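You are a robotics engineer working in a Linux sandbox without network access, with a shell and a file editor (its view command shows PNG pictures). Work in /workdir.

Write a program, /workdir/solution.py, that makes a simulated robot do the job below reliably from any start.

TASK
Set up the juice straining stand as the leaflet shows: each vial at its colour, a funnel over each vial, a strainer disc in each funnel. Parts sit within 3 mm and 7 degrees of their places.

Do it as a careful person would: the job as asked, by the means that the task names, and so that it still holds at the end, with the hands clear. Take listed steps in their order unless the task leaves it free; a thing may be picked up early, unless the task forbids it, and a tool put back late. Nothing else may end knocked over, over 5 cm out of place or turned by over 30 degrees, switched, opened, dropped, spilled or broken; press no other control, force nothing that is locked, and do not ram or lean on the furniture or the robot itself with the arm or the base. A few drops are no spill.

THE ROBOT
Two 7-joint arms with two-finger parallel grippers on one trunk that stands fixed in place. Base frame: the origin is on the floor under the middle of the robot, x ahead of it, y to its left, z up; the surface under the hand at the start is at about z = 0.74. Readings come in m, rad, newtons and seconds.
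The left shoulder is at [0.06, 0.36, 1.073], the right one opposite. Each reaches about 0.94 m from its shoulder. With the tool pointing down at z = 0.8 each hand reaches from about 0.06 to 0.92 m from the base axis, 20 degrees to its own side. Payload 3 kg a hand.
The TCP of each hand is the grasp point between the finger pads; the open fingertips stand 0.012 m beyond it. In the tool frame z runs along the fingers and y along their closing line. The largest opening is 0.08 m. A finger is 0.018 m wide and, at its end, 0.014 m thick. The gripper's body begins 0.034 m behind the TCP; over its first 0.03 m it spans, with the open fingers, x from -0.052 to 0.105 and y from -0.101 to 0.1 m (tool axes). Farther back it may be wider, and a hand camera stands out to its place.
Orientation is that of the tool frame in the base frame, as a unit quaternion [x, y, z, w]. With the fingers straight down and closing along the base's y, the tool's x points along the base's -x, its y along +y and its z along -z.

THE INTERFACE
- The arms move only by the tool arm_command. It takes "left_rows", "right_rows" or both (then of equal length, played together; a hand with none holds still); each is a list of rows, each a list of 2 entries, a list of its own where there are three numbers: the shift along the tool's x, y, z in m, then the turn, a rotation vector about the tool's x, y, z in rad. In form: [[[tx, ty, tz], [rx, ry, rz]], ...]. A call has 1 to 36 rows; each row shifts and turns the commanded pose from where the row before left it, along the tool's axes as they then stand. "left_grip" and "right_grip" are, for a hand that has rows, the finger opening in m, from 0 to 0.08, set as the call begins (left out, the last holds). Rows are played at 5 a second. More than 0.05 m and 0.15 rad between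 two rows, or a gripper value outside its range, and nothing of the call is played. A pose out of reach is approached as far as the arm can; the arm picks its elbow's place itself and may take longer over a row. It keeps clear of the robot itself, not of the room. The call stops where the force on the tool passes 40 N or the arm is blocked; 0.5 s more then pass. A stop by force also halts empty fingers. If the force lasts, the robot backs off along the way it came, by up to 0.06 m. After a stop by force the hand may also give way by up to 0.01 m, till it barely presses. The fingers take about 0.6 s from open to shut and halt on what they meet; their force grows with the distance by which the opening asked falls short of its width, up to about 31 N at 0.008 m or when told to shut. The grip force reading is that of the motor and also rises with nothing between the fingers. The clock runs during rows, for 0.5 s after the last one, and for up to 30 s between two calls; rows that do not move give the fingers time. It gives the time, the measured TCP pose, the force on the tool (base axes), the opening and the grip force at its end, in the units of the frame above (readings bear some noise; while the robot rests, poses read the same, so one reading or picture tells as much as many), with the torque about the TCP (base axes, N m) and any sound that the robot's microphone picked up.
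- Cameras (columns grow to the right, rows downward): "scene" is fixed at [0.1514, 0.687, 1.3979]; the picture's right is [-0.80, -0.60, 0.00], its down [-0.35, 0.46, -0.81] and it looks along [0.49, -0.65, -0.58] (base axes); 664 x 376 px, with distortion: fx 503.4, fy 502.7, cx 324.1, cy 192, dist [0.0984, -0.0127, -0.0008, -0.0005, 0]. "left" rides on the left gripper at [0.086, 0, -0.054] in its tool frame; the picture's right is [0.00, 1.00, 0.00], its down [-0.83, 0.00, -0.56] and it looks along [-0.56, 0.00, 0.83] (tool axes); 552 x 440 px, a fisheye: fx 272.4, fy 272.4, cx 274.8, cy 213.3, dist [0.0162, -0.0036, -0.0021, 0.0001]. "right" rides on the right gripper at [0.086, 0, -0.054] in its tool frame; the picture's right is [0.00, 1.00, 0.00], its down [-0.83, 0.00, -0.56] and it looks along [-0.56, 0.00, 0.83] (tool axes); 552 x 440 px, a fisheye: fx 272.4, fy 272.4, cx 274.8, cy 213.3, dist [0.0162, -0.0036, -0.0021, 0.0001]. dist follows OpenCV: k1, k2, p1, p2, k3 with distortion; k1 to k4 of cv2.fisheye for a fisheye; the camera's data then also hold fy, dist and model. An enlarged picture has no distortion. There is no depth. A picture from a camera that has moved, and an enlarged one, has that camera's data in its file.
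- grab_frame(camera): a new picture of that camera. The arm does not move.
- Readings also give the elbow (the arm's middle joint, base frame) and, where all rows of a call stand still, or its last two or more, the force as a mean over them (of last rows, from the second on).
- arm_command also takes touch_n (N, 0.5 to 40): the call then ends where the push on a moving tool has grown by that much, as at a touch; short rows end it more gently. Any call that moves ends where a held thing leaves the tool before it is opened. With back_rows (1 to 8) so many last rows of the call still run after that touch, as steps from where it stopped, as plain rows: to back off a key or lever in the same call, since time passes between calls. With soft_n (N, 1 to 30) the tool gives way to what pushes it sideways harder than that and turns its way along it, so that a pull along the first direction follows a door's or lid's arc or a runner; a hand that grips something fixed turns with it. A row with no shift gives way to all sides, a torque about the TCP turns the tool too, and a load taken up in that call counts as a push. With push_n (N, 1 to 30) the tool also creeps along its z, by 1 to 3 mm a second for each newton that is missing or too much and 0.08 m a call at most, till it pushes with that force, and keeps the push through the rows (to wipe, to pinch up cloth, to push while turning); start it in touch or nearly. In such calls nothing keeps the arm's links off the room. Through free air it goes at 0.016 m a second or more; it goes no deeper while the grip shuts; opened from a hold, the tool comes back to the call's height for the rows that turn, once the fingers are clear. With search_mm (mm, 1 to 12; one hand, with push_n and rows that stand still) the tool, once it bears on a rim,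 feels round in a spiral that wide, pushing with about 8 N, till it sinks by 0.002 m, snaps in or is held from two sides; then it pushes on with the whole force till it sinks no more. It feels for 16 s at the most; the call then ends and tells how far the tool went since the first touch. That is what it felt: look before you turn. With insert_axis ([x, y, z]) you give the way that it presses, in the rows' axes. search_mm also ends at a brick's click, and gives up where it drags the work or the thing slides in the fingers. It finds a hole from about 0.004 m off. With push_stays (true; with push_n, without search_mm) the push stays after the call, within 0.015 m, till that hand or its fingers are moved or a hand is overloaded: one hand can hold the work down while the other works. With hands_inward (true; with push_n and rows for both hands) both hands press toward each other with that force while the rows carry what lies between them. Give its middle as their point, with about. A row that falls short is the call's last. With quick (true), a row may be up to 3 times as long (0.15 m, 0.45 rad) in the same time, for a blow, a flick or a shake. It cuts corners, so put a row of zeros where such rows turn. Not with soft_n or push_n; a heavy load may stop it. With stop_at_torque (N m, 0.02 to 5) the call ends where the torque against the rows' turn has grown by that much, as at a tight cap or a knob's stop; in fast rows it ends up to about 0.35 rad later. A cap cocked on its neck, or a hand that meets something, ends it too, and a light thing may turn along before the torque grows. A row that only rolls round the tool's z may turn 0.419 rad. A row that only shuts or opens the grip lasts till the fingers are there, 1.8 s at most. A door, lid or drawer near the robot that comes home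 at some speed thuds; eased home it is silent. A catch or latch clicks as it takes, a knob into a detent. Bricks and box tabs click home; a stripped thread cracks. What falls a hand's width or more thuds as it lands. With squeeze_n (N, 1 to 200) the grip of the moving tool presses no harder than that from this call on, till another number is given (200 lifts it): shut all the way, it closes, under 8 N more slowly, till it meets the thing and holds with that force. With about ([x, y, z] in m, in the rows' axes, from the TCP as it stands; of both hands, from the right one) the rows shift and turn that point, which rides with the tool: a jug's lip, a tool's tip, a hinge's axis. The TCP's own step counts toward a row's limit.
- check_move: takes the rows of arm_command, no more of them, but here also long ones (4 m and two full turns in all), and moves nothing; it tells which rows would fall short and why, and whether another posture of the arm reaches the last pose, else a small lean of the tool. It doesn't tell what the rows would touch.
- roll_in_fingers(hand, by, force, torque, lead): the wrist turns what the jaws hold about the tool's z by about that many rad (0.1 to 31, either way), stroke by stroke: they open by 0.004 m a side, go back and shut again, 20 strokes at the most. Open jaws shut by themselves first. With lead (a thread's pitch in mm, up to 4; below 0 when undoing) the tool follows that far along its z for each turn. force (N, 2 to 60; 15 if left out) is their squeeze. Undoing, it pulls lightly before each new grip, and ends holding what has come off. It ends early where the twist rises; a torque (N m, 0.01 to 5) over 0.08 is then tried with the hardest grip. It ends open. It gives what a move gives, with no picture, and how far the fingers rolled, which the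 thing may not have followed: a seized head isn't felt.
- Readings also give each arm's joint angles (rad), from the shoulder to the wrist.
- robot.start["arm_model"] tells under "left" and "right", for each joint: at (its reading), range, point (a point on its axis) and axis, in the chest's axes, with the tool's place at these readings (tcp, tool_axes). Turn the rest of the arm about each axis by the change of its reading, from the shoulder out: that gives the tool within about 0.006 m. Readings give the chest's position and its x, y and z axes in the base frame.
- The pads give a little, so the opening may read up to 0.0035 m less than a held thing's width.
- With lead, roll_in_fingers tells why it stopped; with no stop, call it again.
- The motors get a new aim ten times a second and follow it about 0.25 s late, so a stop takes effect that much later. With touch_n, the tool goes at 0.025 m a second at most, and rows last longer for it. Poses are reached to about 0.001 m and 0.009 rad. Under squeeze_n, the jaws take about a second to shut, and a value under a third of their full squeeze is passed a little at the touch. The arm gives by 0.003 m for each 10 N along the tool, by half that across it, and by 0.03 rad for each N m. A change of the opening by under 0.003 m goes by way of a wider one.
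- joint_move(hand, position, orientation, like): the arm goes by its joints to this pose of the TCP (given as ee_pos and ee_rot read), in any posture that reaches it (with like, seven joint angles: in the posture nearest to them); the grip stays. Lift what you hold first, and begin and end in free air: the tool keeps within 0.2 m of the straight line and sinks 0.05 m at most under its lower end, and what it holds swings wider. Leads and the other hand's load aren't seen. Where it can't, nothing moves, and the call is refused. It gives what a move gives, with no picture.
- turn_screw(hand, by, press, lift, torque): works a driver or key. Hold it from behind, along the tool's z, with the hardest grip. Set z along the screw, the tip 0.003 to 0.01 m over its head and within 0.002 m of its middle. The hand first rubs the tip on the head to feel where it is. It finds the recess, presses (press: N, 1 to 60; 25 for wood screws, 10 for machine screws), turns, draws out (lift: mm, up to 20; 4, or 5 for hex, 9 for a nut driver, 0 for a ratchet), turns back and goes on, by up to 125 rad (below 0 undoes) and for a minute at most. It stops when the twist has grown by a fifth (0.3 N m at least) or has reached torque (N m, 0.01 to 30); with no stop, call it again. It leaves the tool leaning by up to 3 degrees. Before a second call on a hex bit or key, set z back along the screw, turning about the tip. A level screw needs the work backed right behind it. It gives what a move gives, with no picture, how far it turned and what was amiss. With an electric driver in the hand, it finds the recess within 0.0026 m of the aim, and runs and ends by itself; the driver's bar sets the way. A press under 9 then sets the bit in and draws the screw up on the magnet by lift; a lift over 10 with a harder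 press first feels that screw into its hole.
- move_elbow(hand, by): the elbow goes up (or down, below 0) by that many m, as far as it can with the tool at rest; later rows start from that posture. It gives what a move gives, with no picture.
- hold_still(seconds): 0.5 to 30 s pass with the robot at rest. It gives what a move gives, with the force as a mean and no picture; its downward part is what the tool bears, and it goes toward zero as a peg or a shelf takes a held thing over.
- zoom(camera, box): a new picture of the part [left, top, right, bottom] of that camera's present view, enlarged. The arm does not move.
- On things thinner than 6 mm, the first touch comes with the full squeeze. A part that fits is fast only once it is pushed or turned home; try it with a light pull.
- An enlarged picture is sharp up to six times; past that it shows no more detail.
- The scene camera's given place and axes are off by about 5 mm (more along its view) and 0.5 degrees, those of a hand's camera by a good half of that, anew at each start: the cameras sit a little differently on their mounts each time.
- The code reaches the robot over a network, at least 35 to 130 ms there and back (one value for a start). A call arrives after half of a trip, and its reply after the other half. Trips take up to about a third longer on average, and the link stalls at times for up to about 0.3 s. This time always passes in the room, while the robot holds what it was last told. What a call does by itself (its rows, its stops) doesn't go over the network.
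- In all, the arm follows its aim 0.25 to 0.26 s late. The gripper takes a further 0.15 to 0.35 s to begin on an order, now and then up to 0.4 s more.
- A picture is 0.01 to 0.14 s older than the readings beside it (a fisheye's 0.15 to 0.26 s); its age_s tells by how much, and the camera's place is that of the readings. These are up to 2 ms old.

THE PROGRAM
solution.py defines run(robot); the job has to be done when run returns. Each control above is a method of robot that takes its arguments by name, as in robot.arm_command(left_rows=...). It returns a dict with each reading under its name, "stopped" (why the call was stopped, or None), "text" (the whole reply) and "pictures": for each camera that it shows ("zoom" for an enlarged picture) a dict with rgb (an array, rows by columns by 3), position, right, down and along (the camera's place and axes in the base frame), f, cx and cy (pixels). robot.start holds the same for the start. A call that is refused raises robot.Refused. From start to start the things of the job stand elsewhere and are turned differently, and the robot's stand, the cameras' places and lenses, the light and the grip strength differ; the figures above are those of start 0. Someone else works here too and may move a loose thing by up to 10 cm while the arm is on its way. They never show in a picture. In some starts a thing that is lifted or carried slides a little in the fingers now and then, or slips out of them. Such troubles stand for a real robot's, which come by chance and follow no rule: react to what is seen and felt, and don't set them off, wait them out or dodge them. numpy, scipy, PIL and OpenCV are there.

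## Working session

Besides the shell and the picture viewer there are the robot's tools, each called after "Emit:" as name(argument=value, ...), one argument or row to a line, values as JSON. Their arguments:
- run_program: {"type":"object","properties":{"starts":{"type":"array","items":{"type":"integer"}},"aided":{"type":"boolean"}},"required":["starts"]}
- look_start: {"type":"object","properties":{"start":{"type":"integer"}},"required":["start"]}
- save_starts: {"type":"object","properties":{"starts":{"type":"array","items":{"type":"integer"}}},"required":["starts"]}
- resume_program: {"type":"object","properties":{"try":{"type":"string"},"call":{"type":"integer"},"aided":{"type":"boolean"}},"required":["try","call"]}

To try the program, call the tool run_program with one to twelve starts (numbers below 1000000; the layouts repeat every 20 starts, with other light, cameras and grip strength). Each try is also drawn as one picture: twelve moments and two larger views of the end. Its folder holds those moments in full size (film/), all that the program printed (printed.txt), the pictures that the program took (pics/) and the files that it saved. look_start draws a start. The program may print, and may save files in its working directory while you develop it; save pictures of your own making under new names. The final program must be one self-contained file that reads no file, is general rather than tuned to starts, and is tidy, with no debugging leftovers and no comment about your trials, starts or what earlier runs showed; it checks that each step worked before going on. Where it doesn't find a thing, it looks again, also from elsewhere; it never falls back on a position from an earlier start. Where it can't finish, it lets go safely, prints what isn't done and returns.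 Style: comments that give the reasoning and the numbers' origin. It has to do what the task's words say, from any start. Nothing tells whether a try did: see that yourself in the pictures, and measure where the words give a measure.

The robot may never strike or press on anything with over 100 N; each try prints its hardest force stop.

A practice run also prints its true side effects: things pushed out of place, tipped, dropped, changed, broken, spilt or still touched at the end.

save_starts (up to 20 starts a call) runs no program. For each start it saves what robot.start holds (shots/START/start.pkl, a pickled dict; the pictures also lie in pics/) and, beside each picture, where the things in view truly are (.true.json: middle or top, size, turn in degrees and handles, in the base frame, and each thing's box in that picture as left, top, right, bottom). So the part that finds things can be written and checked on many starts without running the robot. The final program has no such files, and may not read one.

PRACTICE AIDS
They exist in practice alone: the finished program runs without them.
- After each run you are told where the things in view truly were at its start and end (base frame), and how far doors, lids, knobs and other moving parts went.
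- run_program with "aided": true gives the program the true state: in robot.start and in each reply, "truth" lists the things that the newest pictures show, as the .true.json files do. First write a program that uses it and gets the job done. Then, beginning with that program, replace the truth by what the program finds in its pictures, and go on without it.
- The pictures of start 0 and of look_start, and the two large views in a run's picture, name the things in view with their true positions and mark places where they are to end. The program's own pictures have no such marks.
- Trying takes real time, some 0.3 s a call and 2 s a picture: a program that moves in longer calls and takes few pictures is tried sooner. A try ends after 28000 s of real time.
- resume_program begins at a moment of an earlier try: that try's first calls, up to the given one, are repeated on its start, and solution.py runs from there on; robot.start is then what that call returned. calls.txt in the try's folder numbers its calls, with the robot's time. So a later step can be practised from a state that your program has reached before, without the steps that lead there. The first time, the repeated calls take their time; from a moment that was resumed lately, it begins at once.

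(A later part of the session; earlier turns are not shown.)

```bash
cd /workdir; cat src/a_shapes.py
```

```text
"""Sets up the juice straining stand in the leaflet's order: vials, pillars, bar, funnels, discs.

The hand cameras find every thing by fitting its known outline to the edges in their pictures.
Each part is then looked at from close by, picked up, measured again in the fingers, lowered
into its seat by touch and checked there. Lengths are in m, angles in rad unless said otherwise.
"""
from copy import copy
from functools import lru_cache
from itertools import islice, product

import cv2
import numpy as np
from scipy.linalg import block_diag
from scipy.ndimage import gaussian_filter
from scipy.spatial.transform import Rotation

UP = np.array([0.0, 0.0, 1.0])
DOWNWARD = np.diag([-1.0, 1.0, -1.0])  # the tool with its fingers straight down
TABLE = 0.74


def turn(vector):
    return Rotation.from_rotvec(vector).as_matrix()


def turn_between(a, b):
    """The rotation vector of the shortest turn that takes direction a to direction b."""
    cross = np.cross(a, b)
    sine = np.linalg.norm(cross)
    if sine < 1e-9:
        return np.zeros(3) if a @ b > 0 else np.pi * unit(np.cross(a, [0.6, 0.8, 0.0]))
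    return cross / sine * np.arctan2(sine, a @ b)


def unit(v):
    return v / np.maximum(np.linalg.norm(v, axis=-1, keepdims=True), 1e-12)


def pose(rotation=np.eye(3), position=(0, 0, 0)):
    matrix = np.eye(4)
    matrix[:3, :3], matrix[:3, 3] = rotation, position
    return matrix


def shifted(matrix, offset):
    return pose(matrix[:3, :3], matrix[:3, 3] + offset)


def apply(matrix, points):
    return points @ matrix[:3, :3].T + matrix[:3, 3]


def into(matrix, points):
    return (points - matrix[:3, 3]) @ matrix[:3, :3]


def distance(a, b):
    return np.linalg.norm(a[:3, 3] - b[:3, 3])


def angle_between(a, b):
    return np.arccos(np.clip((np.sum(a[:3, :3] * b[:3, :3]) - 1) / 2, -1, 1))


def tool_turn(yaw, tilt):
    """Tool orientation, from degrees. A positive tilt lifts the camera's side of the hand."""
    return turn(np.radians(yaw) * UP) @ DOWNWARD @ turn([0, np.radians(tilt), 0])


# ---------------------------------------------------------------------------------------------
# Shapes. An outline is an array of rows [point, tangent].

def circle(centre, radius, step):
    count = max(8, round(2 * np.pi * radius / step))
    angle = (np.arange(count) + 0.5) * 2 * np.pi / count
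    cos, sin, zero = np.cos(angle), np.sin(angle), np.zeros(count)
    return np.hstack([np.c_[cos, sin, zero] * radius + centre, np.c_[-sin, cos, zero]])


def line(a, b, step):
    a, b = np.array(a, float), np.array(b, float)
    count = max(1, round(np.linalg.norm(b - a) / step))
    share = (np.arange(count)[:, None] + 0.5) / count
    return np.hstack([a + share * (b - a), np.tile(unit(b - a), (count, 1))])


def rectangle(low, high, z, step):
    corners = [(low[0], low[1], z), (high[0], low[1], z), (high[0], high[1], z),
               (low[0], high[1], z)]
    return np.vstack([line(corners[i - 1], corners[i], step) for i in range(4)])


class Solid:
    """A union of boxes (low corner, high corner) and of cylinders (radius, from, to) about z."""

    def __init__(self, boxes=(), cylinders=()):
        self.boxes = [(np.array(low, float), np.array(high, float)) for low, high in boxes]
        self.cylinders = list(cylinders)
        boxes = [*boxes, *(((-r, -r, low), (r, r, high)) for r, low, high in cylinders)]
        self.corners = np.array([corner for box in boxes for corner in product(*zip(*box))])
        low, high = np.transpose(boxes, (1, 2, 0))[..., None]
        self.centres, self.halves = (low + high) / 2, (high - low) / 2
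        self.ball = (self.corners.min(0) + self.corners.max(0)) / 2  # a sphere round it all
        self.ball_radius = np.linalg.norm(self.corners - self.ball, axis=1).max()
        self.extent = self.corners.max(0) - self.ball

    def distance(self, points):
        """Signed distance of points in the solid's own frame."""
        flat = points.reshape(-1, 3).T
        x, y, z = (np.abs(flat[i] - self.centres[i]) - self.halves[i] for i in range(3))
        if self.cylinders:
            first = len(self.boxes)
            x[first:], y[first:] = np.hypot(flat[0], flat[1]) - self.halves[0, first:], -np.inf
        outside = np.sqrt(np.maximum(x, 0) ** 2 + np.maximum(y, 0) ** 2 + np.maximum(z, 0) ** 2)
        inside = np.minimum(np.maximum(np.maximum(x, y), z), 0)
        return (outside + inside).min(0).reshape(points.shape[:-1])

    def hides(self, points, eye, grow):
        """Which points the solid, grown by so much, hides from the eye (all in its own frame)."""
        hidden = np.zeros(len(points), bool)
        aside = np.linalg.norm(np.cross(unit(eye - points), self.ball - eye), axis=1)
        near = aside < self.ball_radius + 2 * abs(grow)
        if near.any():
            hidden[near] = self.blocks(points[near], eye - points[near], grow)
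        return hidden

    def blocks(self, points, ray, grow):
        ray = np.where(np.abs(ray) < 1e-9, 1e-9, ray)
        hidden = np.zeros(len(points), bool)
        for low, high in self.boxes:
            a, b = (low - grow - points) / ray, (high + grow - points) / ray
            enter, leave = np.minimum(a, b).max(1), np.maximum(a, b).min(1)
            hidden |= np.maximum(enter, 0) < np.minimum(leave, 1)
        if self.cylinders:
            square = (ray[:, :2] ** 2).sum(1)
            nearest = -(points[:, :2] * ray[:, :2]).sum(1) / square
            miss = ((points[:, :2] + nearest[:, None] * ray[:, :2]) ** 2).sum(1)
        for radius, bottom, top in self.cylinders:
            half = np.sqrt(np.maximum((radius + grow) ** 2 - miss, 0) / square)
            a = (bottom - grow - points[:, 2]) / ray[:, 2]
            b = (top + grow - points[:, 2]) / ray[:, 2]
            enter = np.maximum(np.minimum(a, b), nearest - half)
            leave = np.minimum(np.maximum(a, b), nearest + half)
            hidden |= np.maximum(enter, 0) < np.minimum(leave, 1)
        return hidden

    def surface(self, step):
        """Points all over the surface, no further apart than step."""
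        def span(a, b):
            return np.linspace(a, b, int(np.ceil((b - a) / step)) + 1)

        points = []
        for low, high in self.boxes:
            grid = np.stack(np.meshgrid(*map(span, low, high)), -1).reshape(-1, 3)
            points.append(grid[(np.isclose(grid, low) | np.isclose(grid, high)).any(1)])
        for radius, bottom, top in self.cylinders:
            points += [circle(z * UP, radius, step)[:, :3] for z in span(bottom, top)]
        return np.vstack(points)


class Round(Solid):
    """A turned part. Its frame stands at its foot, with z along its axis.

    grips: heights for the middle of the pads, best first. leans: degrees from upright in which
    it lies by itself. bore: inner radius of an open top.
    """

    def __init__(self, name, cylinders, grips, leans, bore=0.0):
        super().__init__(cylinders=cylinders)
        self.name, self.leans, self.height = name, leans, cylinders[-1][2]
        self.grips = [(height * UP, 2 * radius) for height in grips
                      for radius, bottom, top in cylinders if bottom < height <= top]
        self.middle = self.height / 2 * UP
        self.cloud = self.surface(0.005)
        self.rings = [circle(z * UP, r, 0.0025) for r, low, high in cylinders for z in (low, high)]
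        if bore:
            self.rings.append(circle(self.height * UP, bore, 0.004))
        # 40 rows of the outline as seen from 0.3 m off, every 5 degrees from the axis.
        outlines = [self.outline(self.middle + turn([0, angle, 0]) @ (0.3 * UP))
                    for angle in np.radians(np.arange(0, 181, 5))]
        self.sketches = np.array([rows[np.arange(40) * len(rows) // 40] for rows in outlines])

    def outline(self, eye):
        rows = list(self.rings)
        reach, bearing = np.hypot(eye[0], eye[1]), np.arctan2(eye[1], eye[0])
        for radius, bottom, top in self.cylinders:
            if reach > 1.5 * radius:  # the flanks are where the lines of sight graze
                for side in (-1, 1):
                    angle = bearing + side * np.arccos(radius / reach)
                    x, y = radius * np.cos(angle), radius * np.sin(angle)
                    rows.append(line((x, y, bottom), (x, y, top), 0.0025))
        rows = np.vstack(rows)
        return rows[~self.hides(rows[:, :3], eye, -0.0003)]

    def sketch(self, middles, axes, eye):
        """The points and tangents of rough outlines, for many poses at once."""
        sight = unit(eye - middles)
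        cosine = (sight * axes).sum(1, keepdims=True)
        across = unit(sight - cosine * axes)
        frames = np.stack([across, np.cross(axes, across), axes], 1)
        rows = self.sketches[np.rint(np.degrees(np.arccos(cosine[:, 0])) / 5).astype(int)]
        return middles[:, None] + (rows[..., :3] - self.middle) @ frames, rows[..., 3:] @ frames


class Plate(Solid):
    """A flat thing. Its frame lies in its top face, with y along its length."""

    def __init__(self, name, low, high, thickness, marks, depth=None):
        super().__init__(boxes=[((*low, -(depth or thickness)), (*high, 0))])
        self.name, self.thickness, self.leans = name, thickness, ()
        # Held across its width near the middle, with the fingertips just above its underside.
        self.grips = [(np.array([0, y, 0.0105 - thickness]), high[0] - low[0])
                      for y in (0, 0.015, -0.015, 0.03, -0.03)]
        self.middle = np.zeros(3)
        self.cloud = self.surface(0.008)
        self.face = np.vstack([rectangle(low, high, 0, 0.008)] + marks)
        self.rows = np.vstack([self.face, rectangle(low, high, -thickness, 0.016)])

    def outline(self, eye):
        return self.rows[~self.hides(self.rows[:, :3], eye, -0.0003)]


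# All sizes were measured in enlarged pictures of the things, to about 0.2 mm.
VIAL = Round('vial', [(0.014, 0, 0.062)], (0.050, 0.056, 0.060, 0.036, 0.021, 0.006), (90,),
             bore=0.012)
PILLAR = Round('pillar', [(0.011, 0, 0.076), (0.0044, 0.076, 0.092)],
               (0.065, 0.071, 0.052, 0.037, 0.022, 0.007), (90,))
FUNNEL = Round('funnel', [(0.0038, 0, 0.012), (0.0098, 0.0173, 0.028), (0.021, 0.028, 0.056)],
               (0.045, 0.050, 0.038, 0.032), (58, 90), bore=0.0185)
DISC = Round('disc', [(0.017, 0, 0.003), (0.0034, 0.003, 0.029), (0.0064, 0.031, 0.045)],
             (0.039, 0.042, 0.032, 0.001), (104,))

VIAL_HOLES = 0.056 * np.arange(2, -3, -1)  # along the base and the bar, from the robot's left
PILLAR_HOLES = (0.158, -0.158)
HOLE_DEPTH = 0.013  # of all holes in the base
SHOULDER = 0.076  # the height on a pillar at which the bar rests
CUP = 0.028  # the height on a funnel at which it rests on the bar
CUP_FLOOR = 0.0315  # the height in a funnel at which a disc rests
LABEL_X = -0.0305  # the coloured labels are 17 x 36 mm and lie in front of their holes

BASE = Plate('base', (-0.044, -0.18), (0.036, 0.18), 0.021,
             [circle((0, y, 0), 0.0146, 0.004) for y in VIAL_HOLES]
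             + [circle((0, y, 0), 0.0114, 0.004) for y in PILLAR_HOLES]
             + [rectangle((LABEL_X - 0.0085, y - 0.018), (LABEL_X + 0.0085, y + 0.018), 0, 0.008)
                for y in VIAL_HOLES])
LETTERS = Solid([((LABEL_X - 0.005, y - 0.004, 0), (LABEL_X + 0.005, y + 0.004, 0))
                 for y in VIAL_HOLES])
BAR = Plate('bar', (-0.022, -0.174), (0.022, 0.174), 0.012,
            [circle((0, y, 0), 0.0107, 0.003) for y in VIAL_HOLES]
            + [circle((0, y, 0), 0.0048, 0.003) for y in PILLAR_HOLES])
RACK_HOLES = [(0, -0.056, 0), (0, 0, 0), (0, 0.056, 0), (0.06, -0.028, 0), (0.06, 0.028, 0)]
RACK_TOP = 0.038
RACK = Plate('rack', (-0.029, -0.086), (0.089, 0.086), 0.008,
             [circle(hole, 0.0115, 0.005) for hole in RACK_HOLES], depth=RACK_TOP)
# The leaflet is an A3 board with a printed grid. Its x runs up the board from the lower edge.
LEAFLET = Plate('leaflet', (0, -0.213), (0.305, 0.213), 0.004,
                [line((0.01, y, 0), (0.276, y, 0), 0.016) for y in (-0.102, 0, 0.102)]
                + [line((0.143, -0.2, 0), (0.143, 0.2, 0), 0.016)])
LEAFLET_LEAN = turn([0, -np.radians(60), 0])


def spins(shape, at):
    """The poses in which the shape looks the same as at this one."""
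    step = 15 if isinstance(shape, Round) else 180
    return [at @ pose(turn(angle * UP)) for angle in np.radians(np.arange(0, 360, step))]


@lru_cache(maxsize=64)
def hand_solid(opening, whole=True):
    """The gripper in the tool frame: the data sheet's extents, filled in from side views.

    If not whole, it is only what the hand's own camera can have in its picture.
    """
    boxes = [((-0.025, -0.102, -0.100), (0.025, 0.102, -0.034))]  # body
    if whole:
        boxes += [((-0.054, -0.018, -0.080), (-0.025, 0.018, -0.038)),  # box on the body
                  ((0.070, -0.020, -0.083), (0.108, 0.020, -0.038)),  # camera
                  ((0.025, -0.009, -0.098), (0.075, 0.009, -0.060)),  # camera stalk
                  ((-0.060, -0.110, -0.160), (0.060, 0.110, -0.100))]  # flange, handle and cable
    for inner, outer, top, tip, half in ((0, 0.0145, -0.0065, 0.012, 0.009),  # pad
                                         (0.009, 0.021, -0.015, -0.0065, 0.010),
                                         (0.012, 0.027, -0.034, -0.015, 0.0105)):
        near, far = opening / 2 + inner, opening / 2 + outer
        boxes += [((-half, near, top), (half, far, tip)), ((-half, -far, top), (half, -near, tip))]
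    return Solid(boxes)


PAD_MIDDLE = 0.003  # beyond the TCP


class Thing:
    """A shape at a pose. A vial also has a hue, and a part in its place a thing that bears it."""

    def __init__(self, shape, at=None):
        self.shape, self.at = shape, at
        self.hue = self.bearer = None
        self.vetted = False  # whether it is known to stay within reach as the stand grows

    def put(self, rotation, middle):
        self.at = pose(rotation, middle - rotation @ self.shape.middle)
        return self

    @property
    def axis(self):
        return self.at[:3, 2]

    @property
    def middle(self):
        return apply(self.at, self.shape.middle)

    @property
    def cloud(self):
        return apply(self.at, self.shape.cloud)

    @property
    def lean(self):
        return np.arccos(np.clip(self.axis[2], -1, 1))

    def distance(self, points):
        return self.shape.distance(into(self.at, points))

    def can_rest(self, others, slack):
        """Whether it touches the table or one of the others, and is mostly outside them."""
        cloud = self.cloud
        height = cloud[:, 2].min() - TABLE
        gaps = np.min([np.ones(len(cloud))] + [other.distance(cloud) for other in others], 0)
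        return height > -slack and min(height, gaps.min()) < slack and np.mean(gaps < -slack) < 0.25

    def settle(self):
        """A part found within 4 mm of the table rests on it, upright if within 5 degrees of that."""
        if self.cloud[:, 2].min() < TABLE + 0.004:
            if self.lean < np.radians(2 if self.shape is BAR else 5):
                self.put(turn(turn_between(self.axis, UP)) @ self.at[:3, :3], self.middle)
            self.at = shifted(self.at, (TABLE - self.cloud[:, 2].min()) * UP)

    def hides(self, points, eye, grow):
        return self.shape.hides(into(self.at, points), into(self.at, eye), grow)

    def outline(self, eye):
        rows = self.shape.outline(into(self.at, eye))
        return apply(self.at, rows[:, :3]), rows[:, 3:] @ self.at[:3, :3].T
```

```bash
cd /workdir; cat src/b_vision.py
```

```text
# ---------------------------------------------------------------------------------------------
# Pictures

# The hand camera's nominal pose in the tool frame, from the robot's description.
CAMERA = pose(turn([0, -0.5974, 0]) @ turn(np.pi / 2 * UP), (0.0862, 0, -0.0545))


class Mount:
    """How a hand camera truly sits, as a small shift and turn of the pose that is reported."""

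    def __init__(self):
        self.error = np.eye(4)


class View:
    """One fisheye picture from a hand camera."""

    def __init__(self, picture, mount, opening):
        self.mount, self.rgb = mount, picture['rgb'].astype(np.float32)
        self.focus, self.bend = picture['f'], picture['dist']
        self.centre = np.array([picture['cx'], picture['cy']]) - 0.5  # given from a pixel's corner
        axes = np.column_stack([picture[name] for name in ('right', 'down', 'along')])
        self.reported = pose(Rotation.from_matrix(axes).as_matrix(), picture['position'])
        self.tool = self.reported @ np.linalg.inv(CAMERA)
        self.hand = Thing(hand_solid(opening, whole=False), self.tool)
        self.smooth = cv2.GaussianBlur(self.rgb, (0, 0), 0.8)
        # Outside the lens's circle the picture is black; its border is no edge of a thing.
        black = cv2.morphologyEx((self.rgb.max(2) < 4).astype(np.uint8), cv2.MORPH_OPEN,
                                 np.ones((7, 7)))
        self.usable = cv2.erode(1 - black, np.ones((11, 11)), borderValue=0) > 0
        self.fine, self.coarse = self.edge_fields()

    @property
    def camera(self):
        return self.reported @ self.mount.error

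    @property
    def eye(self):
        return self.camera[:3, 3]

    def edge_fields(self):
        """Per pixel a complex number: size = edge strength (0 to 1), angle = twice its normal's.

        Logarithms make it independent of the light. The strength is taken against the
        picture's median, which is its grain, or against 1 % contrast a pixel if that is more.
        In the second field each edge is thinned to its crest and spread again by 2 px, so a
        rough guess finds it and a broad highlight counts no more than a faint outline.
        """
        dy, dx = np.gradient(cv2.GaussianBlur(np.log(self.rgb + 12), (0, 0), 1), axis=(0, 1))
        field = ((dx + 1j * dy) ** 2).sum(2).astype(np.complex64)
        size = np.abs(field)
        field /= size + max(9 * np.median(size[self.usable]), 3 * 0.01 ** 2)
        rows, columns = np.indices(size.shape, np.float32)
        normal, crest = np.exp(0.5j * np.angle(field)), self.usable.copy()
        for side in (normal, -normal):
            crest &= size >= cv2.remap(size, columns + side.real, rows + side.imag, cv2.INTER_LINEAR)
        spread = gaussian_filter(field * crest, 2) * 2 * np.sqrt(2 * np.pi, dtype=np.float32)
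        return field, spread / np.maximum(np.abs(spread), 1)

    def project(self, points):
        local = into(self.camera, points)
        off_axis = np.hypot(local[..., 0], local[..., 1]) + 1e-12
        angle = np.arctan2(off_axis, local[..., 2])
        square, (k1, k2, k3, k4) = np.minimum(angle ** 2, 2), self.bend
        radius = angle * (1 + square * (k1 + square * (k2 + square * (k3 + square * k4))))
        return self.centre + local[..., :2] * (self.focus * radius / off_axis)[..., None]

    def trace(self, points, tangents):
        """Pixels of outline points, and the outline's unit normals there as complex numbers."""
        pixels = self.project(points)
        along = unit(self.project(points + 1e-4 * tangents) - pixels)
        return pixels, 1j * (along[..., 0] + 1j * along[..., 1])

    def at(self, image, pixels):
        """The image's values at the nearest pixels; those outside get the border's."""
        index = np.rint(pixels).astype(int)
        return image[np.clip(index[..., 1], 0, image.shape[0] - 1),
                     np.clip(index[..., 0], 0, image.shape[1] - 1)]

    def sees(self, points, others=(), grow=0.001):
        seen = self.at(self.usable, self.project(points))
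        for other in [self.hand, *others]:
            seen &= ~other.hides(points, self.eye, grow)
        return seen

    def free_mask(self, things):
        """The pixels that show neither the hand nor one of these things (every 4th is tested)."""
        rows, columns = self.usable.shape
        offset = (np.mgrid[2:rows:4, 2:columns:4][::-1].T - self.centre) / self.focus
        radius = np.linalg.norm(offset, axis=-1, keepdims=True)
        angle = radius / (1 + self.bend[0] * radius ** 2)
        rays = np.concatenate([np.sin(angle) * unit(offset), np.cos(angle)], -1)
        far = apply(self.camera, 1.5 * rays.reshape(-1, 3))
        free = self.sees(far, things, 0.002).reshape(rays.shape[:2]).T.astype(np.uint8)
        return cv2.resize(free, (columns, rows), interpolation=cv2.INTER_NEAREST) > 0

    def unexplained(self, things):
        """The pixels whose edges are none of these things'.

        A part may lie on a plate, so a plate explains only the edges that run along its own.
        """
        plates = [thing for thing in things if thing.shape in (BASE, BAR, RACK)]
        rest = [thing for thing in things if thing not in plates]
        rest += [Thing(LETTERS, plate.at) for plate in plates if plate.shape is BASE]
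        mask = self.free_mask(rest) & self.usable
        if plates:
            outlines = [self.visible_outline(plate, plates)[:2] for plate in plates]
            points, tangents = map(np.vstack, zip(*outlines))
            strokes = self.project(points[:, None] + tangents[:, None] * [[-0.008], [0.008]])
            normals = self.trace(points, tangents)[1]
            sector = np.rint(np.angle(self.coarse) * 6 / np.pi) % 12  # of 15 degrees in direction
            sector[np.abs(self.coarse) < 0.15] = -1
            for i in range(12):
                along = (normals ** 2 * np.exp(-1j * i * np.pi / 6)).real > 0.7  # within 23 degrees
                near = cv2.polylines(np.zeros(mask.shape, np.uint8),
                                     list(np.rint(strokes[along]).astype(np.int32)), False, 1, 7)
                mask &= (near == 0) | (sector != i)
        return mask

    def sharpness(self, points):
        """The weight of this view: things beyond 0.3 m are small in it, and so are vague."""
        return np.minimum(1, 0.3 / np.linalg.norm(points - self.eye, axis=-1)) ** 2

    def edges(self, pixels, normals, reach):
        """Signed distance from each pixel to the best edge along its normal, and its quality."""
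        steps = np.arange(-reach - 1, reach + 1.1, 0.5)
        spots = (pixels[:, 0] + 1j * pixels[:, 1])[:, None] + steps * normals[:, None]
        profile = sum(cv2.remap(self.smooth, (spots + side).real.astype(np.float32),
                                (spots + side).imag.astype(np.float32), cv2.INTER_CUBIC)
                      for side in (-1j * normals[:, None], 0, 1j * normals[:, None]))
        slope = np.linalg.norm(profile[:, 2:] - profile[:, :-2], axis=2)
        before, here, after = slope[:, :-2], slope[:, 1:-1], slope[:, 2:]
        steps, spots = steps[2:-2], spots[:, 2:-2]
        field = self.at(self.fine, np.stack([spots.real, spots.imag], -1))
        quality = np.maximum((field * np.conj(normals[:, None]) ** 2).real, 0)
        quality *= (here >= before) & (here > after)
        best = (quality * np.exp(-(steps / reach) ** 2)).argmax(1)
        pick = np.arange(len(pixels)), best
        a, b, c = before[pick], here[pick], after[pick]
        between = 0.25 * (a - c) / np.minimum(a - 2 * b + c, -1e-6)  # the parabola's vertex
        return steps[best] + np.clip(between, -0.25, 0.25), quality[pick]

    def support(self, points, tangents):
        """For each outline point, the quality of an edge that runs within about 1.3 px of it."""
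        miss, quality = self.edges(*self.trace(points, tangents), 2)
        return quality * np.exp(-(miss / 1.3) ** 4)

    def in_front(self, thing, others):
        """Those of the others that are near the line of sight to the thing."""
        def ball(one):
            offset = apply(one.at, one.shape.ball) - self.eye
            ratio = one.shape.ball_radius / np.linalg.norm(offset)
            return unit(offset), np.arcsin(ratio) if ratio < 1 else np.pi

        direction, spread = ball(thing)
        return [other for other, (way, angle) in zip(others, map(ball, others))
                if other is not thing and way @ direction > np.cos(min(spread + angle, np.pi))]

    def visible_outline(self, thing, others):
        points, tangents = thing.outline(self.eye)
        seen = self.sees(points, self.in_front(thing, others), 0.0)
        return points[seen], tangents[seen], seen.mean()


# ---------------------------------------------------------------------------------------------
# Fitting outlines to edges

def freedom(shift, angle, axes=np.eye(3)):
    """How far a thing may plausibly be from its guess, along and about axes (as information)."""
    both = np.kron(np.eye(2), axes)
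    return both @ np.diag(1 / np.r_[shift, angle] ** 2) @ both.T


STANDING = freedom((0.02, 0.02, 2e-5), (1e-4, 1e-4, 0.2))  # upright on a known level
SETTLED = freedom((0.003, 0.003, 2e-5), (1e-4, 1e-4, 0.02))  # the same, but seen before
RESTING = freedom((0.01, 0.01, 2e-5), (0.02, 0.02, 0.2))  # lying as it was seen to lie
LOOSE = freedom((0.02, 0.02, 0.004), (0.3, 0.3, 0.3))
MOUNT_PLAY = freedom((0.002,) * 3, (0.005,) * 3)  # as the robot's description gives it


def fit(thing, play, views, others=(), reaches=(7, 5, 3, 2, 2), mount=None):
    """Moves the thing, and the camera on its mount if one is given, till its outline meets edges.

    Gauss-Newton on the distances in pixels, once for each reach of the search for edges.
    """
    prior, moved = block_diag(play, MOUNT_PLAY), np.zeros(12)
    for reach in reaches:
        slopes, misses, weights = [np.zeros((0, 12))], [np.zeros(0)], [np.zeros(0)]
        for view in views:
            points, tangents, _ = view.visible_outline(thing, others)
            if len(points) < 4:
                continue
            pixels, normals = view.trace(points, tangents)
            miss, quality = view.edges(pixels, normals, reach)
            moves = (view.project(points[:, None] + 1e-5 * np.eye(3)) - pixels[:, None]) / 1e-5
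            gain = moves[..., 0] * normals.real[:, None] + moves[..., 1] * normals.imag[:, None]
            axes = view.camera[:3, :3] * (view.mount is mount)
            slopes.append(np.c_[gain, np.cross(points - thing.middle, gain),
                                -gain @ axes, -np.cross(points - view.eye, gain) @ axes])
            misses.append(miss)
            weights.append(quality ** 2)
        slope, miss, weight = np.vstack(slopes), np.concatenate(misses), np.concatenate(weights)
        step = np.zeros(12)
        for spread in (reach / 2, reach / 3, reach / 4, reach / 4):  # wrong edges fade out
            weighted = slope.T * (weight / (1 + ((miss - slope @ step) / spread) ** 2))
            step = np.linalg.solve(weighted @ slope + prior, weighted @ miss - prior @ moved)
        moved += step
        thing.put(turn(step[3:6]) @ thing.at[:3, :3], thing.middle + step[:3])
        if mount:
            mount.error = mount.error @ pose(turn(step[9:]), step[6:9])


def match(thing, views, others=()):
    """How well the outline lies on edges (0 to 1), and the largest share of it that one view sees."""
    total, count, share = 0.0, 1e-9, 0.0
    for view in views:
        points, tangents, seen = view.visible_outline(thing, others)
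        if len(points) < 4:
            continue
        weight = view.sharpness(thing.middle)
        total += weight * view.support(points, tangents).sum()
        count += weight * len(points)
        share = max(share, seen)
    return total / count, share


def best_views(thing, views, others=(), count=5):
    """The views that show most of the thing, and from nearest."""
    worth = [view.visible_outline(thing, others)[2] / np.linalg.norm(thing.middle - view.eye)
             for view in views]
    return [views[i] for i in np.argsort(worth)[::-1][:count] if worth[i] > 0]


def colours(points, view, others):
    return view.at(view.smooth, view.project(points[view.sees(points, others, 0.0)]))


def tint(points, views, others):
    """The middling colour at these points as a complex number: angle = hue, size = saturation."""
    seen = np.vstack([np.zeros((0, 3))] + [colours(points, view, others) for view in views])
    if not len(seen):
        return 0j
    shares = seen / (seen.sum(1, keepdims=True) + 1)
    tints = shares @ np.exp(2j * np.pi / 3 * np.arange(3))
    return complex(np.median(tints.real), np.median(tints.imag))


def tint_of(vial, views, others):
    flank = apply(vial.at, np.linspace(0.016, 0.05, 12)[:, None] * UP)
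    return tint(flank, best_views(vial, views, others), others)


def tell_ends(vial, views, others):
    """Both ends of a vial have the same outline. Turns it round if its foot looks the more open.

    An open end is about 0.3 times as bright as the flank; a closed one 0.55 times if it faces
    sideways, and brighter than the flank if it faces up.
    """
    body = vial.cloud[np.abs(VIAL.cloud[:, 2] - VIAL.middle[2]) < 0.02]
    outward = np.cross(vial.axis, np.cross(body - vial.middle, vial.axis))
    brightness = []
    for height, normal in ((VIAL.height, vial.axis), (0, -vial.axis)):
        face = apply(vial.at, np.vstack([circle(height * UP, r, 0.002)[:, :3] for r in (0.004, 0.008)]))
        ratios, doubtful = [], 0.39 + 0.4 * max(normal[2], 0)
        for view in best_views(vial, views, others):
            end = colours(face, view, others)
            flank = colours(body[outward @ (view.eye - vial.middle) > 0], view, others)
            if unit(view.eye - face[0]) @ normal > 0.3 and len(end) > 20 and len(flank) > 20:
                ratios.append(np.median(end.max(1)) / np.median(flank.max(1)) / doubtful)
        brightness.append(np.median(ratios) if ratios else 1.0)
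    if brightness[0] > brightness[1]:
        vial.put(vial.at[:3, :3] @ DOWNWARD, vial.middle)
    return brightness


# ---------------------------------------------------------------------------------------------
# Searching

def plane_grid(low, high, z, step):
    x, y = np.meshgrid(np.arange(low[0], high[0], step), np.arange(low[1], high[1], step),
                       indexing='ij')
    return np.stack([x, y, np.full_like(x, z)], -1)


def directions(shape, leans):
    """Axes at these leans (degrees), so dense that the part's ends lie 6 mm apart."""
    axes = []
    for lean in np.radians(leans):
        count = max(1, round(np.pi * shape.height * np.sin(lean) / 0.006))
        headings = turn(np.arange(count)[:, None] * 2 * np.pi / count * UP)
        axes.append(headings @ turn([0, lean, 0]) @ UP)
    return np.vstack(axes)


class Search:
    """Guesses where things are from the edges that no known thing explains, and tests the guesses."""

    CUBE = 0.03  # within a cube this size an outline looks the same and only shifts in the picture

    def __init__(self, views, known):
        self.views, self.known = views, known
        self.masks = {view: view.unexplained(known) for view in views}

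    def plates(self, shape, z, low, high, yaws):
        """Guesses for a level plate at height z within the box, by correlating edge fields."""
        step, half = 0.0025, 76  # the template spans +-0.19 m, the base's half diagonal
        grid = plane_grid(np.array(low) - half * step, np.array(high) + half * step, z, step)
        field, cover = 0, 0.3  # starting above 0 plays down what is seen only from far off
        for view, mask in self.masks.items():
            pixels = view.project(grid)
            weight, edge = view.at(mask, pixels) * view.sharpness(grid), view.at(view.coarse, pixels)
            # A gradient in the picture becomes one in the plane by the chain rule.
            normal = np.sqrt(edge)
            along_x, along_y = (slope[..., 0] * normal.real + slope[..., 1] * normal.imag
                                for slope in np.gradient(pixels, axis=(0, 1)))
            field = field + weight * np.abs(edge) * np.exp(2j * np.arctan2(along_y, along_x))
            cover = cover + weight
        field = gaussian_filter(field / cover, 0.8)
        field, peaks = np.dstack([field.real, field.imag]).astype(np.float32), []
        for yaw in np.radians(yaws):
            rotation = turn(yaw * UP)
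            cells = np.rint(shape.face[:, :3] @ rotation.T / step).astype(int) + half
            angle = 2 * (np.arctan2(shape.face[:, 4], shape.face[:, 3]) + yaw + np.pi / 2)
            template = np.zeros((2 * half + 1, 2 * half + 1, 2), np.float32)
            template[cells[:, 0], cells[:, 1]] = np.c_[np.cos(angle), np.sin(angle)]
            _, score, _, (j, i) = cv2.minMaxLoc(cv2.matchTemplate(field, template, cv2.TM_CCORR))
            peaks.append((score, pose(rotation, grid[i + half, j + half])))
        return [Thing(shape, at) for _, at in sorted(peaks, key=lambda peak: -peak[0])[:4]]

    def leaflets(self, low, high):
        """Tries the leaflet's outline all over the box, turned by up to 28 degrees from the robot."""
        places = plane_grid(low, high, TABLE + 0.003, 0.01).reshape(-1, 3)
        views = best_views(Thing(LEAFLET, pose(LEAFLET_LEAN, places.mean(0))), self.views, self.known)
        fields = [gaussian_filter(view.coarse * self.masks[view], 3) for view in views]  # 1 cm steps
        rows, peaks = LEAFLET.face[::3], []
        for yaw in np.radians(np.arange(-28, 29, 4)):
            rotation = turn(yaw * UP) @ LEAFLET_LEAN
            points, score = places[:, None] + rows[:, :3] @ rotation.T, 0
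            for view, field in zip(views, fields):
                pixels, normals = view.trace(points, rows[:, 3:] @ rotation.T)
                score = score + (view.at(field, pixels) * np.conj(normals) ** 2).real.sum(1)
            peaks += [(score[i], pose(rotation, places[i])) for i in np.argsort(-score)[:3]]
        return [Thing(LEAFLET, at) for _, at in sorted(peaks, key=lambda peak: -peak[0])[:6]]

    def busy(self, centres):
        """Those of the cubes that show edges, busiest first, each with its four best views."""
        probes = self.CUBE * np.random.default_rng(0).uniform(-0.8, 0.8, (200, 3)) * (1, 1, 0.5)
        seen, busy, weights = [], [], []
        for view, mask in self.masks.items():
            pixels = view.project(centres[:, None] + probes)
            free = view.at(mask, pixels)
            edges = view.at(view.coarse, pixels) * free
            seen.append(free.mean(1))
            # Edges that all run one way, like the table's, cancel in the second term.
            busy.append(np.abs(edges).mean(1) - 0.7 * np.abs(edges.mean(1)))
            weights.append(view.sharpness(centres))
        ranked = []
        for centre, share, edgy, weight in zip(centres, *map(np.transpose, (seen, busy, weights))):
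            best = [i for i in np.argsort(-weight * share)[:4] if share[i] > 0.2]
            # What is really in the cube shows in every view; edges before or behind it do not.
            interest = (edgy[best].sum() / (share[best].sum() + 0.5)
                        + min(edgy[best] / share[best], default=0)) / 2
            if interest > 0.05:  # bare table stays under this
                ranked.append((interest, centre, [self.views[i] for i in best]))
        return [entry[1:] for entry in sorted(ranked, key=lambda entry: -entry[0])]

    def scores(self, shape, middles, axes, cells, views):
        """How well the outline lies on edges, for each pose (rows) moved to each cell (columns)."""
        total, cover = 0, 30.0  # so that a few outline points cannot score well alone
        for view in views:
            mask, weight = self.masks[view], view.sharpness(middles[0])
            pixels, normals = view.trace(*shape.sketch(middles, axes, view.eye))
            pixels = np.clip(np.rint(pixels), 0, np.array(mask.shape[::-1]) - 1).astype(int)
            shifts = view.project(middles[0] + cells) - view.project(middles[0])
            # The edges are spread by 2 px, so shifts that close together share a look-up.
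            stride = np.array([1, mask.shape[1]])
            shifts, cell = np.unique(2 * np.rint(shifts / 2).astype(int) @ stride,
                                     return_inverse=True)
            spots = (pixels @ stride)[:, None] + shifts[:, None]
            free = mask.take(spots, mode='clip')
            edges = view.coarse.take(spots, mode='clip') * free
            along = edges @ np.conj(normals[..., None]).astype(np.complex64) ** 2
            total += weight * along[:, cell, 0].real
            cover += weight * free.sum(2)[:, cell]
        return total / cover

    def rounds(self, shape, cubes, count, leans=None):
        """So many guesses for a round part in these cubes, without near twins.

        With leans the part rests on the table; without, it may lie any way and at any height.
        """
        steps = np.arange(-self.CUBE / 2, self.CUBE / 2, 0.0025)
        cells = np.array(list(product(steps, steps, [0] if leans else steps[1::2])))
        axes = directions(shape, leans or np.linspace(0, 180, round(shape.height / 0.0038) + 1))
        upward = np.c_[np.hypot(axes[:, 0], axes[:, 1]), np.zeros(len(axes)), axes[:, 2]]
        heights = TABLE - ((shape.cloud - shape.middle) @ upward.T).min(0)
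        peaks = []
        for (centre, views), first in product(cubes, range(0, len(axes), 100)):
            some = axes[first:first + 100]
            middles = np.tile(centre, (len(some), 1))
            if leans:
                middles[:, 2] = heights[first:first + 100]
            scores = self.scores(shape, middles, some, cells, views)
            peaks += zip(scores.max(1), middles + cells[scores.argmax(1)], some)
        kept = []
        for score, middle, axis in sorted(peaks, key=lambda peak: -peak[0])[:100 * count]:
            if score < 0.1 or len(kept) == count:
                break
            near = [(np.linalg.norm(middle - other.middle), axis @ other.axis) for other in kept]
            if (not any(apart < 0.007 and cosine > 0.92 for apart, cosine in near)
                    and sum(apart < 0.03 for apart, _ in near) < 8):  # one spot must not take all
                guess = Thing(shape).put(turn(turn_between(UP, axis)), middle)
                if guess.can_rest(self.known, 0.008):
                    kept.append(guess)
        return kept

    def rate(self, thing, views):
        """Like match, but on unexplained edges alone, and less if too little of it is in sight."""
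        enough = 0.3 if thing.shape is LEAFLET else 0.6  # the leaflet never fits into one picture
        total = count = whole = 1e-9
        for view in views:
            points, tangents, share = view.visible_outline(thing, self.known)
            if len(points) >= 4:
                free = view.at(self.masks[view], view.project(points))
                weight = view.sharpness(thing.middle)
                total += weight * view.support(points, tangents) @ free
                count += weight * free.sum()
                whole += weight * len(points) / share
        return total / max(count, enough * whole, 1) * thing.can_rest(self.known, 0.004)

    def refine(self, guess, play):
        views = best_views(guess, self.views, self.known)
        fit(guess, play, views[:3], self.known, (6, 5, 4, 3))
        if self.rate(guess, views) > 0.25:
            fit(guess, play, views, self.known, (3, 2, 2))
        return self.rate(guess, views)

    def polish(self, thing, score):
        """Fits it again from guesses strewn some 4 mm round it, and keeps the best with its match.

        One fit alone may lock on to a highlight or a shadow that runs beside the true edge.
        """
        chance = np.random.default_rng(0)
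        arms = np.linalg.norm(np.cross((thing.shape.cloud - thing.shape.middle)[:, None], np.eye(3)),
                              axis=2).max(0)
        for _ in range(12):
            guess = Thing(thing.shape).put(thing.at[:3, :3] @ turn(chance.normal(0, 0.005 / arms)),
                                           thing.middle + chance.normal(0, 0.004, 3))
            if (better := self.refine(guess, LOOSE)) > score:
                score, thing.at = better, guess.at
        return score

    def best(self, guesses, play, count=1):
        """Up to so many of the guesses, refined and from different spots, with their matches."""
        kept = []
        for guess, score in sorted(((guess, self.refine(guess, play)) for guess in guesses),
                                   key=lambda pair: -pair[1]):
            if len(kept) < count and score > 0.2 and all(
                    np.linalg.norm(guess.middle - other.middle) > 0.025 for other, _ in kept):
                kept.append((guess, self.polish(guess, score) if play is LOOSE else score))
        return sorted(kept, key=lambda pair: -pair[1])
```

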